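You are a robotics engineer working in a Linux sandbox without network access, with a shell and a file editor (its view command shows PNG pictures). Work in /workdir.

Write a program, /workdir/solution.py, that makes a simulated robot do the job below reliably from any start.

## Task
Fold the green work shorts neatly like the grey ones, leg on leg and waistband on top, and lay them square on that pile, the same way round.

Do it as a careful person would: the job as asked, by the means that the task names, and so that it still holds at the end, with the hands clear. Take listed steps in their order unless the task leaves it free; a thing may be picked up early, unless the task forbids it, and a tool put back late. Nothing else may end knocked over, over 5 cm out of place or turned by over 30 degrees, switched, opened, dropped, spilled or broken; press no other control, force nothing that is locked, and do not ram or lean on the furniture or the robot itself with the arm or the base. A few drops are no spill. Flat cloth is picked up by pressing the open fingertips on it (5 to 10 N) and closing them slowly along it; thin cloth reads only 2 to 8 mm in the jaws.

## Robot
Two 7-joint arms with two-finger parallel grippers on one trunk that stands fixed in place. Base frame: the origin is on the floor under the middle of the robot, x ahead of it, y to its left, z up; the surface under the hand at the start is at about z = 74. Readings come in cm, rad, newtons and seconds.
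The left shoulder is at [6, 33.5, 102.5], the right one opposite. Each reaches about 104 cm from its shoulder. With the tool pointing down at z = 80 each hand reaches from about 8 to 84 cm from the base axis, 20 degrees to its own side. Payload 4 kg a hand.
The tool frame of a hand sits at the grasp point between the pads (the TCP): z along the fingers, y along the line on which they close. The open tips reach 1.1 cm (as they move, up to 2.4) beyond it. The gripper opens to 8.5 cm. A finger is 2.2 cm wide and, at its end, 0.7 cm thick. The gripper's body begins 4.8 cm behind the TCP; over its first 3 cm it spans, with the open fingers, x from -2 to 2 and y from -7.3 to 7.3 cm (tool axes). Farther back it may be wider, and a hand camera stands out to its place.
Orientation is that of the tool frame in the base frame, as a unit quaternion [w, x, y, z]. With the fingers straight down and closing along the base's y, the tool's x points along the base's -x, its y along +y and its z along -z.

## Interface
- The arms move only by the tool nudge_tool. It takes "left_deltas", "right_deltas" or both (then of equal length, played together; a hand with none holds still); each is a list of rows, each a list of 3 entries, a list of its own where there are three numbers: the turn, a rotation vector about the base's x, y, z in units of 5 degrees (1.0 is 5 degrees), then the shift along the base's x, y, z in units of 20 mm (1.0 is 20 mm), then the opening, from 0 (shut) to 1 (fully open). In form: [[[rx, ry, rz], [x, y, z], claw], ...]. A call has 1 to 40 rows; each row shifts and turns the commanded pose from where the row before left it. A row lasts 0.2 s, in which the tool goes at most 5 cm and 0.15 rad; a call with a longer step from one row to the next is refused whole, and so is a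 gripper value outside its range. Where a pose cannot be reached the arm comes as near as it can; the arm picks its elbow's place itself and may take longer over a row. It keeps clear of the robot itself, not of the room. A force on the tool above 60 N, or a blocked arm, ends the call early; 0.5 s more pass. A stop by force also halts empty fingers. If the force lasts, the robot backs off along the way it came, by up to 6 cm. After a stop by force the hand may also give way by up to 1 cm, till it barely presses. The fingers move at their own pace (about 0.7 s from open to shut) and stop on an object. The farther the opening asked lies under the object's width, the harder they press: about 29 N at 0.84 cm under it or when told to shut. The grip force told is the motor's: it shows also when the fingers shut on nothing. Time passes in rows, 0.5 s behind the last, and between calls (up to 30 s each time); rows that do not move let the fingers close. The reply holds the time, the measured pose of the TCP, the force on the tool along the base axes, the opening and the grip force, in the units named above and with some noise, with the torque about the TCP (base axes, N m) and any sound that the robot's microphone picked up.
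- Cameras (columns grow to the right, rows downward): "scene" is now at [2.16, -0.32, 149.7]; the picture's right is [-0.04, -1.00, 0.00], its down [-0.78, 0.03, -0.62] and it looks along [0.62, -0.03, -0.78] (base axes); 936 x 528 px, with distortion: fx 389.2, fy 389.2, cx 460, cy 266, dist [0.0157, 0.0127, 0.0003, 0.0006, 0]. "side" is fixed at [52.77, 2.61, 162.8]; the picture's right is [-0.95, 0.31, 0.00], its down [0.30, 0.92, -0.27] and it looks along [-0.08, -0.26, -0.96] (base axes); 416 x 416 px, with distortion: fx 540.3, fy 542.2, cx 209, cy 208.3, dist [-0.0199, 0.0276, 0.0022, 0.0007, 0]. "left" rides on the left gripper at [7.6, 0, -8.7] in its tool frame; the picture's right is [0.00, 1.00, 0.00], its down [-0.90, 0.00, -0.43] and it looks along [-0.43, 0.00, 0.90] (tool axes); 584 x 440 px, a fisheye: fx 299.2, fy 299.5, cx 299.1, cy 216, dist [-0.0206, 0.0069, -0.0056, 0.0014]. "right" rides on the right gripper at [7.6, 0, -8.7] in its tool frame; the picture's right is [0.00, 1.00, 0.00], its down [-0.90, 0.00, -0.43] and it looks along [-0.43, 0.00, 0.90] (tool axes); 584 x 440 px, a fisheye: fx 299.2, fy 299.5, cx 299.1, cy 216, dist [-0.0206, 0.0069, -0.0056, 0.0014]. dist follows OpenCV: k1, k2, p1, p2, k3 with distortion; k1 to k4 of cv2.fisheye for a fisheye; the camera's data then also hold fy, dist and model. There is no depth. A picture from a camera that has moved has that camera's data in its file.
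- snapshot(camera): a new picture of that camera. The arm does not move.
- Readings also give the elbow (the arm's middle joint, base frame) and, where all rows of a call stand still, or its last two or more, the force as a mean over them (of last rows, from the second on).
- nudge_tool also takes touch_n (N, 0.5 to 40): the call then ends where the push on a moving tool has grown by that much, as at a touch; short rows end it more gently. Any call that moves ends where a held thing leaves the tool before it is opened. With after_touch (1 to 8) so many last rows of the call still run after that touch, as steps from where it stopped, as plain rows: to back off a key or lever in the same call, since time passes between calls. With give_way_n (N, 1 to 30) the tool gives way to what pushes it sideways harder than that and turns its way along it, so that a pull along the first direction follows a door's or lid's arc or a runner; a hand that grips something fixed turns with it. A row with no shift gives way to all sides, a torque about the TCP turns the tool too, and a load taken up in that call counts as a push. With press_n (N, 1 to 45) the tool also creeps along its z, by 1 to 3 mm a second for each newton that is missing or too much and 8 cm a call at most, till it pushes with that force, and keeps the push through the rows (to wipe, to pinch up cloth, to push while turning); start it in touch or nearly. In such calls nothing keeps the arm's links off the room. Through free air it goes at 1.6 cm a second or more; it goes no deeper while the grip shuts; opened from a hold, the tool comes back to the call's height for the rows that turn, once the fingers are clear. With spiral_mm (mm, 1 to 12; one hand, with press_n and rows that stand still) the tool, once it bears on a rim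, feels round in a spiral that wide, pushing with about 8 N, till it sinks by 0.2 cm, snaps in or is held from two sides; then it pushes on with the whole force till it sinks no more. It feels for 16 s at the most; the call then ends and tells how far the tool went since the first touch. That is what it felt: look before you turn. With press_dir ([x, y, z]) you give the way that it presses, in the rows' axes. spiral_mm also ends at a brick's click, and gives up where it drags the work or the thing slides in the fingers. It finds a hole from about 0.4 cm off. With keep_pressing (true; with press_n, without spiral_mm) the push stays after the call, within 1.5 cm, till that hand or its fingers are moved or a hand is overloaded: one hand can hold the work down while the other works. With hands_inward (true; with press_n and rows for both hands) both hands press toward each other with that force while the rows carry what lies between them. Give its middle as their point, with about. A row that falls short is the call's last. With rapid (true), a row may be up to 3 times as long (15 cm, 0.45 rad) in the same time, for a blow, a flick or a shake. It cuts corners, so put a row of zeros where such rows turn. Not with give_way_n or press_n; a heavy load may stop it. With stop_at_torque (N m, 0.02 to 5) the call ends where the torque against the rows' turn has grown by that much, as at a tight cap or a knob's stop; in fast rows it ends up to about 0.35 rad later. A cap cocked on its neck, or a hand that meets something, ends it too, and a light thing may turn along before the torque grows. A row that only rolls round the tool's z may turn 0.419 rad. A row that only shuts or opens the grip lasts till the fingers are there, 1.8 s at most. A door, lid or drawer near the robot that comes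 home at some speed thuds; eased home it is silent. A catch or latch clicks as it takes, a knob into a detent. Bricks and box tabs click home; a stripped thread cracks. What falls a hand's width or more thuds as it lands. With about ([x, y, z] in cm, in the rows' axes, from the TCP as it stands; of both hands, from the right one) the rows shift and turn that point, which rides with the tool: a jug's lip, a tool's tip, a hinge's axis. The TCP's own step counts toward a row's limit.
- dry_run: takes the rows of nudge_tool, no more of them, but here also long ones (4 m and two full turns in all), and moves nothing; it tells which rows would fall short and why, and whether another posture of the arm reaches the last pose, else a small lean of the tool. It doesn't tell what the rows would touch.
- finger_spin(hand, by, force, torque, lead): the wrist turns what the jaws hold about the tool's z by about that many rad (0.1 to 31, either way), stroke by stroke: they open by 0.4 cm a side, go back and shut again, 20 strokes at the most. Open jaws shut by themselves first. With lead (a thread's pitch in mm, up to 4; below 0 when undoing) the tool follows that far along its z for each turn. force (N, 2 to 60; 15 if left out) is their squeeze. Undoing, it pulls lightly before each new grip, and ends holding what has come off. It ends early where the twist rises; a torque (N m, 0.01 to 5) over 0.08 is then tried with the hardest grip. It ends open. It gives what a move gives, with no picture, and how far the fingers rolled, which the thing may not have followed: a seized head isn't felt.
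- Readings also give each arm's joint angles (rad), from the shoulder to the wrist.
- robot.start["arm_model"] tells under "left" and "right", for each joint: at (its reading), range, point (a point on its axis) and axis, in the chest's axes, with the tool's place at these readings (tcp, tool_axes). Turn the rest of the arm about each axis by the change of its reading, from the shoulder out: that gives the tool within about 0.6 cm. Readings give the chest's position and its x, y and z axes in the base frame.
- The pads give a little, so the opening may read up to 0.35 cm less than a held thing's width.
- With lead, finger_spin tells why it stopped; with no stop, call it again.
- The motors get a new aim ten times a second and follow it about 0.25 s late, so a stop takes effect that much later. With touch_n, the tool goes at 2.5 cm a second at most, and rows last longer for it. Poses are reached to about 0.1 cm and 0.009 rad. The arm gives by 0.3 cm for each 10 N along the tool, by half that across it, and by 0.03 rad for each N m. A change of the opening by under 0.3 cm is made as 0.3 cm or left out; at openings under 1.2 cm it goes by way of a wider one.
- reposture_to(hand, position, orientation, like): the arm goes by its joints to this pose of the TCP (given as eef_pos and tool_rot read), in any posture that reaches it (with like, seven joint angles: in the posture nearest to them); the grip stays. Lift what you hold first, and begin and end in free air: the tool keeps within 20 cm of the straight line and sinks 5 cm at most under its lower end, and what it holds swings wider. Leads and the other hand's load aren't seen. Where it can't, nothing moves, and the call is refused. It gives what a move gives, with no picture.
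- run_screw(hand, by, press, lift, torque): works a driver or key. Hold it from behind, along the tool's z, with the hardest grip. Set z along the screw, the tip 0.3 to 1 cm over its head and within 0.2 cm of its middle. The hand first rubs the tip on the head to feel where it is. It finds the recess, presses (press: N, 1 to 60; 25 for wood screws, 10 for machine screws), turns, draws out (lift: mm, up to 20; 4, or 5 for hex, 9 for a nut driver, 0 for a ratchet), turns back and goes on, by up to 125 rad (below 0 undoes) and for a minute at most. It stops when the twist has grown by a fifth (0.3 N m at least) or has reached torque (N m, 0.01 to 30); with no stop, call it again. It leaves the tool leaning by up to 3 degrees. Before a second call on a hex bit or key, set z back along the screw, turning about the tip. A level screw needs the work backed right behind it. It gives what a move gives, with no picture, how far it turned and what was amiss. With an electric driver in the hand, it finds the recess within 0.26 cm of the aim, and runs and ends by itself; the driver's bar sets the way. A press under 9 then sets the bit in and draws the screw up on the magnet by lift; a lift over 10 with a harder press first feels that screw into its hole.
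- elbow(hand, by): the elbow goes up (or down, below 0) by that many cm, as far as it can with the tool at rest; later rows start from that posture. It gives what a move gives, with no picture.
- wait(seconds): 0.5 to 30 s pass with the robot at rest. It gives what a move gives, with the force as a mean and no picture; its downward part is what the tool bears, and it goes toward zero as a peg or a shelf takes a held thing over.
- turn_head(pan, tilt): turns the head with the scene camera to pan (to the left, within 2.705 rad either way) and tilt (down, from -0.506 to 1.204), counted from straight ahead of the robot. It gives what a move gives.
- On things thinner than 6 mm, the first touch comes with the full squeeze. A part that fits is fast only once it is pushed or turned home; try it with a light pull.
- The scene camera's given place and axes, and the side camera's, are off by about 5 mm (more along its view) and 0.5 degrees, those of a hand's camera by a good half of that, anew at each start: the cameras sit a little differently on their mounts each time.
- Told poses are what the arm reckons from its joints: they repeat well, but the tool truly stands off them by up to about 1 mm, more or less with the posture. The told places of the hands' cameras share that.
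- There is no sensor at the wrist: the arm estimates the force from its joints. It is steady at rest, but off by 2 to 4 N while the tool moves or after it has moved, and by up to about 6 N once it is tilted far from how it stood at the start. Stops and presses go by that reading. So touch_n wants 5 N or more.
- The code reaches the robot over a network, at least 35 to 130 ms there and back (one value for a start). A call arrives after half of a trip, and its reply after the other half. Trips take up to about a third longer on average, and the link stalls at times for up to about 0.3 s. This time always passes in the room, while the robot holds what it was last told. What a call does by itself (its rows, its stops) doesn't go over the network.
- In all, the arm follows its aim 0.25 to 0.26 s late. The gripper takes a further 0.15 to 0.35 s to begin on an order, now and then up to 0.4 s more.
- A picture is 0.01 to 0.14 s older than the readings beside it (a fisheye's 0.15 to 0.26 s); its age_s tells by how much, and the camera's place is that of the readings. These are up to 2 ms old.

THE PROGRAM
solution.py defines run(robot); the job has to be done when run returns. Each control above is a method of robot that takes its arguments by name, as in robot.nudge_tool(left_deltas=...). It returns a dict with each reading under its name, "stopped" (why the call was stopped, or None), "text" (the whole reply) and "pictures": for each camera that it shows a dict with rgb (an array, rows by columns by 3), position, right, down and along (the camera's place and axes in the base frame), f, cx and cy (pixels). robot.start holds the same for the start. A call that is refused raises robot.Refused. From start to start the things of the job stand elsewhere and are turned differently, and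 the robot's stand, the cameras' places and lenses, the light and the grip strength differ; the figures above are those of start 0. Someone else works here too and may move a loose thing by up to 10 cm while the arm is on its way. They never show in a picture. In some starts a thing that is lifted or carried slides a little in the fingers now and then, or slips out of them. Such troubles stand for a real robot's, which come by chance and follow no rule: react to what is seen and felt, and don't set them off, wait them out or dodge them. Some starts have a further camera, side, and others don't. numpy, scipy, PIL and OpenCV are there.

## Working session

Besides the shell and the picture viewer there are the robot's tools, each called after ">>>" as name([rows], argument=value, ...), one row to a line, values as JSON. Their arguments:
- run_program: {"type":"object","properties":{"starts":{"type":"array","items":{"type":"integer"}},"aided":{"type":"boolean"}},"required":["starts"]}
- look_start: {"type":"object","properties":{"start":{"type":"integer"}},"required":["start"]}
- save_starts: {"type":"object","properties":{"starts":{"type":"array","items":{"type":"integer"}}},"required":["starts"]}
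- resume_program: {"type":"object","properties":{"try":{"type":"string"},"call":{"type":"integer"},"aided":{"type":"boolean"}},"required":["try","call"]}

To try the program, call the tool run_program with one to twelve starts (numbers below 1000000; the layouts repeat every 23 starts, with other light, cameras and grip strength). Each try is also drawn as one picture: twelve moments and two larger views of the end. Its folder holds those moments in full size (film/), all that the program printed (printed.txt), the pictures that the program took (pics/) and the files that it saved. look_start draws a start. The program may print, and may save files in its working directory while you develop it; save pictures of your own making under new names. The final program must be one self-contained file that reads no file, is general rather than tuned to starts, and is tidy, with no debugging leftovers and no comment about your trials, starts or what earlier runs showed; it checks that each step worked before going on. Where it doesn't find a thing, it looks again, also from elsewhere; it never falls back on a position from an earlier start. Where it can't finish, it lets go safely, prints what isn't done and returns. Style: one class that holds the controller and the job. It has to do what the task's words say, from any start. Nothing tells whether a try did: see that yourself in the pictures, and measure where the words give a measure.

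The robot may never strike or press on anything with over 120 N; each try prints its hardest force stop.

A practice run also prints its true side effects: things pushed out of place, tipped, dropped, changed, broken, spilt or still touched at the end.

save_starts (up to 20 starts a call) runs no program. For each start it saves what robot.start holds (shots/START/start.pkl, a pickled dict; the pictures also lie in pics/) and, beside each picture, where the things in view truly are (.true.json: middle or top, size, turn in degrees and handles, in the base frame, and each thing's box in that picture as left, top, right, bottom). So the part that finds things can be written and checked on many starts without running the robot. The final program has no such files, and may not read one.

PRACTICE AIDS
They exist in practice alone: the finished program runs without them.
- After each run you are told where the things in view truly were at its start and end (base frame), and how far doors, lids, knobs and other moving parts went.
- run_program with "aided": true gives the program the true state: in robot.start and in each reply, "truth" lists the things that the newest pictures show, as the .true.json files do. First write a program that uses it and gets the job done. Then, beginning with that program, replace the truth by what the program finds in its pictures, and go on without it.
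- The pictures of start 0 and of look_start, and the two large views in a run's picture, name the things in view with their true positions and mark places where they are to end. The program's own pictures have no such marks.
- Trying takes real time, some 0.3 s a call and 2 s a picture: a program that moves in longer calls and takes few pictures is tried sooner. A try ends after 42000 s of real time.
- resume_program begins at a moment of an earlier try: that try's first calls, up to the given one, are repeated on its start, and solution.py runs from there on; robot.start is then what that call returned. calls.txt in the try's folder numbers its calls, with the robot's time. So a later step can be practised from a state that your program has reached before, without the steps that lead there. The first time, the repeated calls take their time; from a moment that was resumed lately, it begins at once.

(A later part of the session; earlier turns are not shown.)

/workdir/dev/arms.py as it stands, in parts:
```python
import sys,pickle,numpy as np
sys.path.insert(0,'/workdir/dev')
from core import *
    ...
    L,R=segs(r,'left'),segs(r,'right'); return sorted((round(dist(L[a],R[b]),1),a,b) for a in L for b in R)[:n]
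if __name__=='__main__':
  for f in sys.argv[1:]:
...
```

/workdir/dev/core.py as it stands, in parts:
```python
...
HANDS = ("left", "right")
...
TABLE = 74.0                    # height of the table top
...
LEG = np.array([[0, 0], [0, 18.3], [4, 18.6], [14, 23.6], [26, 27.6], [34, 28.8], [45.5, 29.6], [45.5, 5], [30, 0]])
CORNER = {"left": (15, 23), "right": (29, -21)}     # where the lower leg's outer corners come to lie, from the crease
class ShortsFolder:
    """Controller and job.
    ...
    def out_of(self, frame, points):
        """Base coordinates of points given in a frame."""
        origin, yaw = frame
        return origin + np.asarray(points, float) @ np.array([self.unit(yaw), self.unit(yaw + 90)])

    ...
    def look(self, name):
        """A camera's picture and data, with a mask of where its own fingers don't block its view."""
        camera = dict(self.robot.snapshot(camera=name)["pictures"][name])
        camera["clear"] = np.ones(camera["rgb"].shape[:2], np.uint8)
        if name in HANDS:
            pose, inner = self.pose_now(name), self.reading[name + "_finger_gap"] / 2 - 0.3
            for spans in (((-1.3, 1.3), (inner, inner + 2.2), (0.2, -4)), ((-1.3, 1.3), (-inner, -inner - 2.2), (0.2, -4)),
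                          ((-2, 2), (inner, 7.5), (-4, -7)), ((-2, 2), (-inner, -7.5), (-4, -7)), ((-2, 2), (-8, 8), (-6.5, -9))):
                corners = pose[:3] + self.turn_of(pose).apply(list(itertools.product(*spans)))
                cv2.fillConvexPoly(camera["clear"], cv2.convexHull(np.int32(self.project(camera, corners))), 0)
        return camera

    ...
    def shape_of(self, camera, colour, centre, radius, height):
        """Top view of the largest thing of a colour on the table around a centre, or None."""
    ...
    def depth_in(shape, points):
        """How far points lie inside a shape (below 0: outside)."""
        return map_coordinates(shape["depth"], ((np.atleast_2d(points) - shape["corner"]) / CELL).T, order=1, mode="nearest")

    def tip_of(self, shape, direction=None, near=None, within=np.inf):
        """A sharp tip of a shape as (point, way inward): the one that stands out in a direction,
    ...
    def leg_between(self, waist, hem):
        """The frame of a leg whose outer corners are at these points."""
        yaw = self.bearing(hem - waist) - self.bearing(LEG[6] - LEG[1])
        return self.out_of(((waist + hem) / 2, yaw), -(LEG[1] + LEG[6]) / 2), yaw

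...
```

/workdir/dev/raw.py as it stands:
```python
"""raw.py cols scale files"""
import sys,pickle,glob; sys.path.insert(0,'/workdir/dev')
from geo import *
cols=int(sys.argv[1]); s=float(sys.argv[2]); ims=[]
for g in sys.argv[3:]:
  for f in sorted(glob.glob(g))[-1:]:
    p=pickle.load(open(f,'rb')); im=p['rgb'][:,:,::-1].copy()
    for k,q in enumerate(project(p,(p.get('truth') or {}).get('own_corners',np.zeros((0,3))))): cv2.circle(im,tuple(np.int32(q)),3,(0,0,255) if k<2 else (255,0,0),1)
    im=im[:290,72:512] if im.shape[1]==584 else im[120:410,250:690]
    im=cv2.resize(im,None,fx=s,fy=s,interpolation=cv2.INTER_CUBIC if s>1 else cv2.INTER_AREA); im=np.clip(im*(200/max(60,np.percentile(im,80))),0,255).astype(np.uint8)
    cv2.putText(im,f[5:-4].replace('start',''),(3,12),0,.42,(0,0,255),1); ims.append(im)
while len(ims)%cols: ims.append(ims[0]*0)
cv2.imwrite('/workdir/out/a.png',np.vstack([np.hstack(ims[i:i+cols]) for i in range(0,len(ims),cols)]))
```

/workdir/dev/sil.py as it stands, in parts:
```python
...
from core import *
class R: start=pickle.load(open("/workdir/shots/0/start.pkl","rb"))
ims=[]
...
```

```bash
cd /workdir && ls runs/062_start16/p*.pkl | xargs -n1 basename | tr '\n' ' '; cut -c1-200 runs/062_start16/log.txt | sed -n 6,40p; python dev/raw.py 3 1.15 runs/062_start16/p02*.pkl runs/062_start16/p05*.pkl runs/062_start16/p07*.pkl runs/063_start16/p02*.pkl runs/063_start16/p05*.pkl runs/063_start16/p04*.pkl
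```

```text
p01_right_take_middle.pkl p02_right_take_middle.pkl p03_left_take_middle.pkl p04_scene_take_middle.pkl p05_right_take_middle.pkl p06_scene_lay_on_pile.pkl p07_right_check_pile.pkl    # poses [43.5, 0.8, 74.4, -38.4, 17.2, -13.7] [65.8, 3.3, 73.9, 6.6, 0.0, 0.0]
  76 t=141/22  l [42.8, 1.4, 84.6] F[1, 1, 1] g8.04 r [65.7, 3.5, 84.4] F[-1, 0, 0] g8.04  
  77 t=143/38  l [42.8, 1.2, 76.6] F[0, 2, 1] g8.04 r [65.8, 3.3, 76.2] F[-2, -2, 2] g8.04  
  78 t=144/53 P l [42.8, 1.1, 75.9] F[0, 1, 4] g8.08 r [65.8, 3.3, 75.8] F[-1, -1, 4] g8.04  
  79 t=147/111 P l [43.2, 1.2, 76.8] F[5, 5, 8] g0.6 r [65.8, 3.4, 76.9] F[-4, 0, 9] g1.04  
  80 snap p02 right [[73.5, -11.5, 75.3], [72.0, -12.5, 77.4], [56.4, 25.5, 77.2], [57.5, 25.0, 74.6]] 78.0
  81 snap p03 left [[73.5, -11.5, 75.3], [72.0, -12.5, 77.4], [56.4, 25.5, 77.2], [57.5, 25.0, 74.6]] 78.0
  82 t=149/134  l [43.0, 1.2, 90.4] F[5, 2, -1] g0.44 r [65.6, 3.3, 90.0] F[-5, 0, -2] g0.96  
  83 t=150/151   
  84 snap p04 scene [[71.0, -5.6, 75.2], [69.3, -7.3, 75.5], [56.8, 18.6, 77.1], [57.9, 18.3, 74.6]] 91.2
  85 snap p05 right [[71.0, -5.6, 75.2], [69.3, -7.3, 75.5], [56.8, 18.6, 77.1], [57.9, 18.3, 74.6]] 91.2
   # apart 2.7
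== lay_on_pile at call 85 t=150
  86 t=156/236  l [58.7, -25.1, 109.9] F[1, -1, -1] g0.4 r [60.2, -47.7, 110.6] F[-2, 4, -1] g0.6  
  87 t=158/259   
  88 snap p06 scene [[60.7, -53.2, 91.3], [58.1, -50.6, 90.6], [66.4, -38.6, 86.0], [60.4, -40.7, 85.2]] 110.7
   # parcel 25.0 651.2
  89 t=162/329  l [32.7, -25.7, 82.0] F[1, -2, 1] g0.4 r [33.0, -48.4, 82.1] F[0, 4, 2] g0.64  
  90 t=164/358  l [32.5, -25.6, 81.7] F[1, 0, 0] g4.96 r [32.9, -48.6, 81.8] F[-1, 1, 1] g4.96  
== check_pile at call 90 t=164
  91 t=170/378  l [35.0, 46.8, 102.4] F[0, 1, 0] g4.96 r [35.1, -39.7, 102.3] F[-1, 0, 0] g4.96  
  92 t=171/380  r [42.5, -37.4, 106.9] F[-2, -1, -1] g8.52  
  93 snap p07 right [[49.1, -53.6, 78.1], [46.6, -50.9, 77.7], [57.0, -40.2, 80.5], [56.4, -42.0, 77.6]] 81.1
   # final [0.5, 0.8] -1.2 27.6 30.8 3.1
  94 t=173/383  r [35.0, -39.7, 102.3] F[1, 2, 1] g8.52  
  95 t=174/385  l [34.9, 46.7, 102.4] F[-1, 1, 1] g4.96 r [35.0, -39.7, 102.3] F[1, 2, 1] g5.04  
END
```

View /workdir/out/a.png

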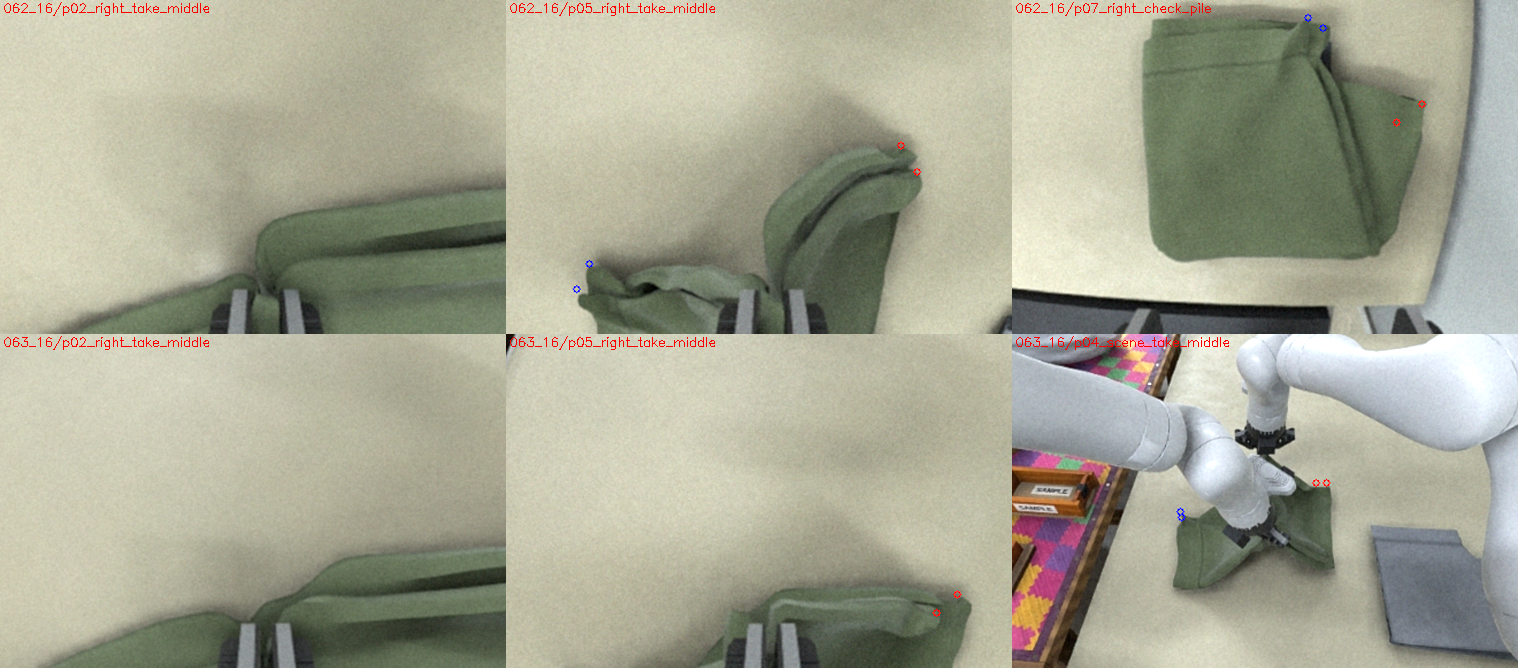

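View /workdir/runs/062_start16/film.png

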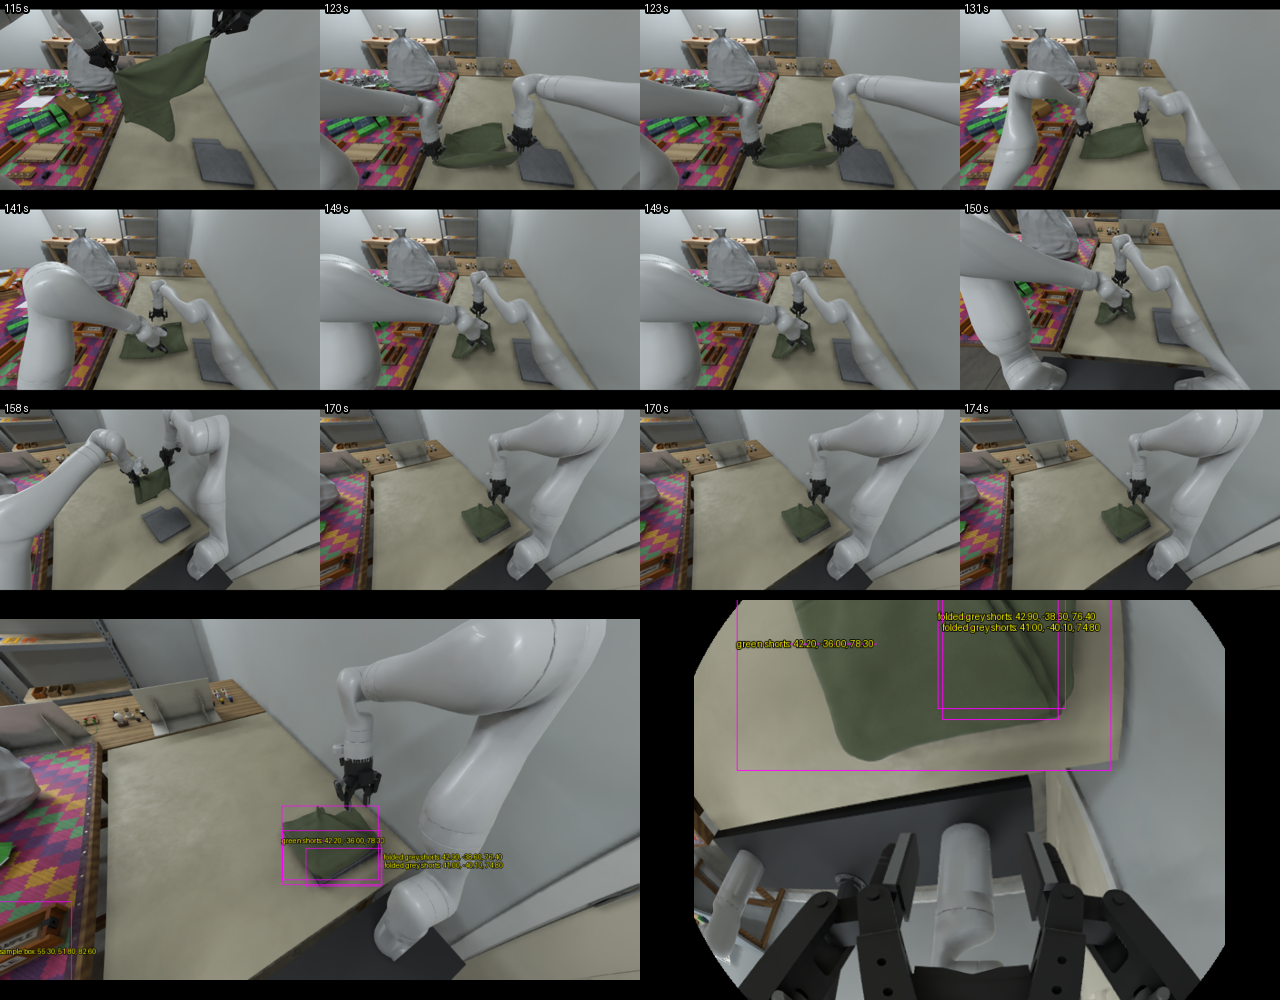

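```bash
cd /workdir && ls runs/060_start22/p*.pkl | xargs -n1 basename | grep -E "fold_legs|middle|seam" | tr '\n' ' '; python dev/raw.py 3 1.1 runs/060_start16/p19*.pkl runs/060_start16/p20*.pkl runs/060_start16/p22*.pkl runs/060_start22/p19*.pkl runs/060_start22/p20*.pkl runs/060_start22/p22*.pkl runs/060_start22/p45*.pkl runs/060_start22/p46*.pkl runs/060_start22/p48*.pkl; grep -E "snap p(19|22|45|48)" runs/060_start22/log.txt
```

```text
p16_left_take_seam.pkl p17_right_take_seam.pkl p19_left_fold_legs.pkl p20_right_fold_legs.pkl p21_right_take_middle.pkl p22_right_take_middle.pkl p40_left_take_seam.pkl p41_right_take_seam.pkl p42_left_take_seam.pkl p43_right_take_seam.pkl p45_left_fold_legs.pkl p46_right_fold_legs.pkl p47_right_take_middle.pkl p48_right_take_middle.pkl   69 snap p19 left [[72.3, -46.2, 74.4], [62.3, -47.2, 93.0], [41.9, -7.7, 87.3], [52.2, -5.5, 75.0]] 95.5
  77 snap p22 right [[72.6, -46.0, 74.3], [74.0, -45.0, 76.6], [50.2, -4.4, 76.8], [52.5, -5.6, 74.7]] 78.2
  166 snap p45 left [[62.8, -47.5, 93.5], [71.8, -43.5, 77.0], [50.5, -4.5, 74.2], [41.2, -7.9, 84.4]] 95.3
  174 snap p48 right [[73.0, -42.3, 76.3], [73.3, -45.0, 74.6], [50.7, -4.5, 74.2], [48.4, -4.1, 74.1]] 78.6
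```

View /workdir/out/a.png

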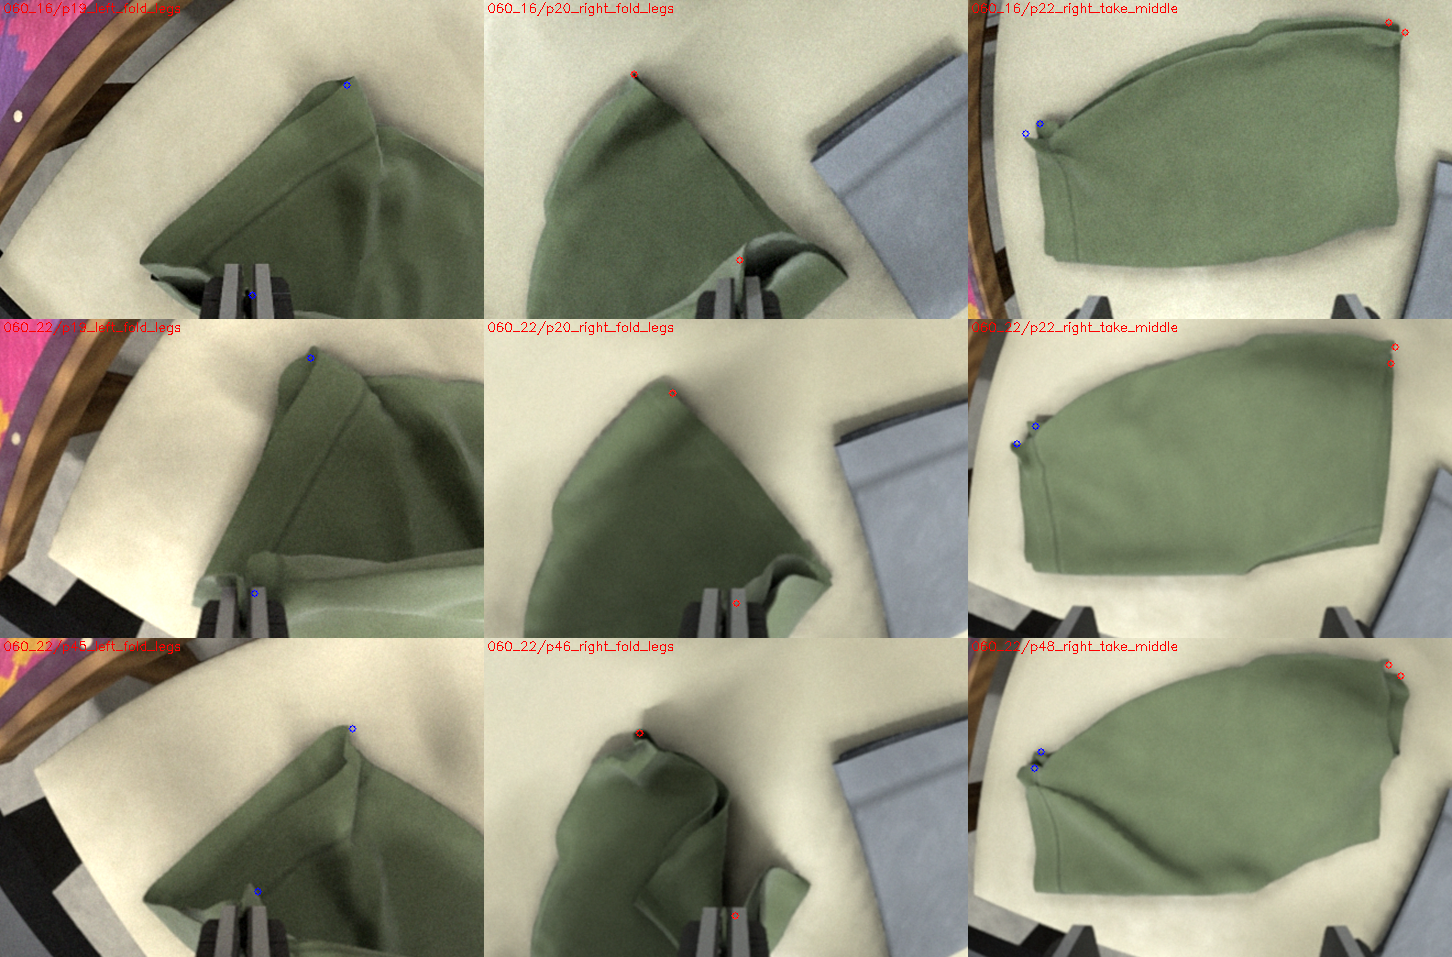

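```bash
cd /workdir && cat > dev/t_low.py <<'P'
import sys,pickle,glob,re; sys.path.insert(0,'/workdir/dev')
from core import *
class R: start=pickle.load(open("/workdir/shots/0/start.pkl","rb"))
def load(f):
    d=f.rsplit('/',1)[0]; cks=sorted(glob.glob(d+'/ck*.pkl'),key=lambda c:int(re.findall(r'ck(\d+)',c)[0])); s=ShortsFolder(R); s.__dict__.update(pickle.load(open(cks[-1],'rb'))[1]); return s
def cam(s,f):
    p=pickle.load(open(f,'rb')); name=f.split('/')[-1].split('_')[1]; s.reading=p['reading']
    class Rb:
        def snapshot(_,camera): return {'pictures':{camera:p}}
    s.robot=Rb(); return s.look(name)
if __name__=='__main__':
  for f in sorted(g for a in sys.argv[1:] for g in glob.glob(f'runs/{a}/p*_left_fold_legs.pkl')):
    k=int(re.findall(r'/p(\d+)_',f)[0]); g=f.replace(f'p{k:02d}_left',f'p{k+1:02d}_right')
    try:
        s=load(f); corners={h:s.out_of(s.crease,CORNER[h]) for h in HANDS}
        sh={h:s.shape_of(cam(s,x),'green',corners[h],30,TABLE+.6) for h,x in zip(HANDS,(f,g))}
        w,hm=(s.tip_of(sh[h],near=corners[h],within=9)[0] for h in HANDS); leg=s.leg_between(w,hm)
        D=lambda h,P:np.round(s.depth_in(sh[h],s.out_of(leg,P)),1).tolist()
        print(f[5:22],f'{np.linalg.norm(w-hm):.1f}','waist',D('left',[[0,o] for o in(16,12,8,4)]),'hem',D('right',[[45.5,o] for o in (26,22,18,14,10)]),'seam',D('left',LEG[2:4]),D('right',LEG[4:6]))
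    except Exception as e: print(f,repr(e))
P
python dev/t_low.py '05*' '060*'
```

```text
050_start1/p02_le 46.9 waist [0.4, 0.6, 0.6, 0.6] hem [0.1, -0.1, -0.4, -1.5, -3.8] seam [0.6, 0.7] [0.4, 1.9]
051_start1/p01_le 47.2 waist [0.4, 0.5, 0.3, 0.1] hem [0.2, 0.1, -0.3, -1.5, -0.8] seam [0.6, 0.7] [0.6, 1.7]
053_start1/p04_le 40.4 waist [1.5, 1.9, 3.4, 4.0] hem [-2.9, -3.0, -2.9, -2.9, -3.2] seam [0.9, 0.1] [-0.1, 0.3]
055_start1/p05_le 47.2 waist [0.4, 1.0, 1.2, 1.4] hem [0.3, -0.1, -0.2, -0.2, -0.0] seam [-0.2, 0.4] [0.2, 1.0]
056_start1/p01_le 47.1 waist [0.4, 1.0, 1.3, 1.5] hem [0.3, 0.1, -0.1, -0.1, -0.1] seam [-0.3, 0.3] [0.0, 0.8]
060_start16/p19_l 45.7 waist [0.8, 0.4, -0.1, 0.2] hem [-0.2, -0.1, -0.1, 0.1, 0.1] seam [-0.7, -0.0] [-0.5, 1.1]
060_start22/p19_l 47.5 waist [-0.1, -0.1, 0.5, 1.2] hem [0.5, 0.6, 0.4, 0.2, -0.2] seam [1.9, 0.9] [0.1, 1.4]
060_start22/p45_l 44.5 waist [-0.6, -0.7, -0.5, -0.3] hem [-0.1, 1.2, -0.2, -3.2, -6.3] seam [-0.2, -0.8] [-0.7, 1.1]
```

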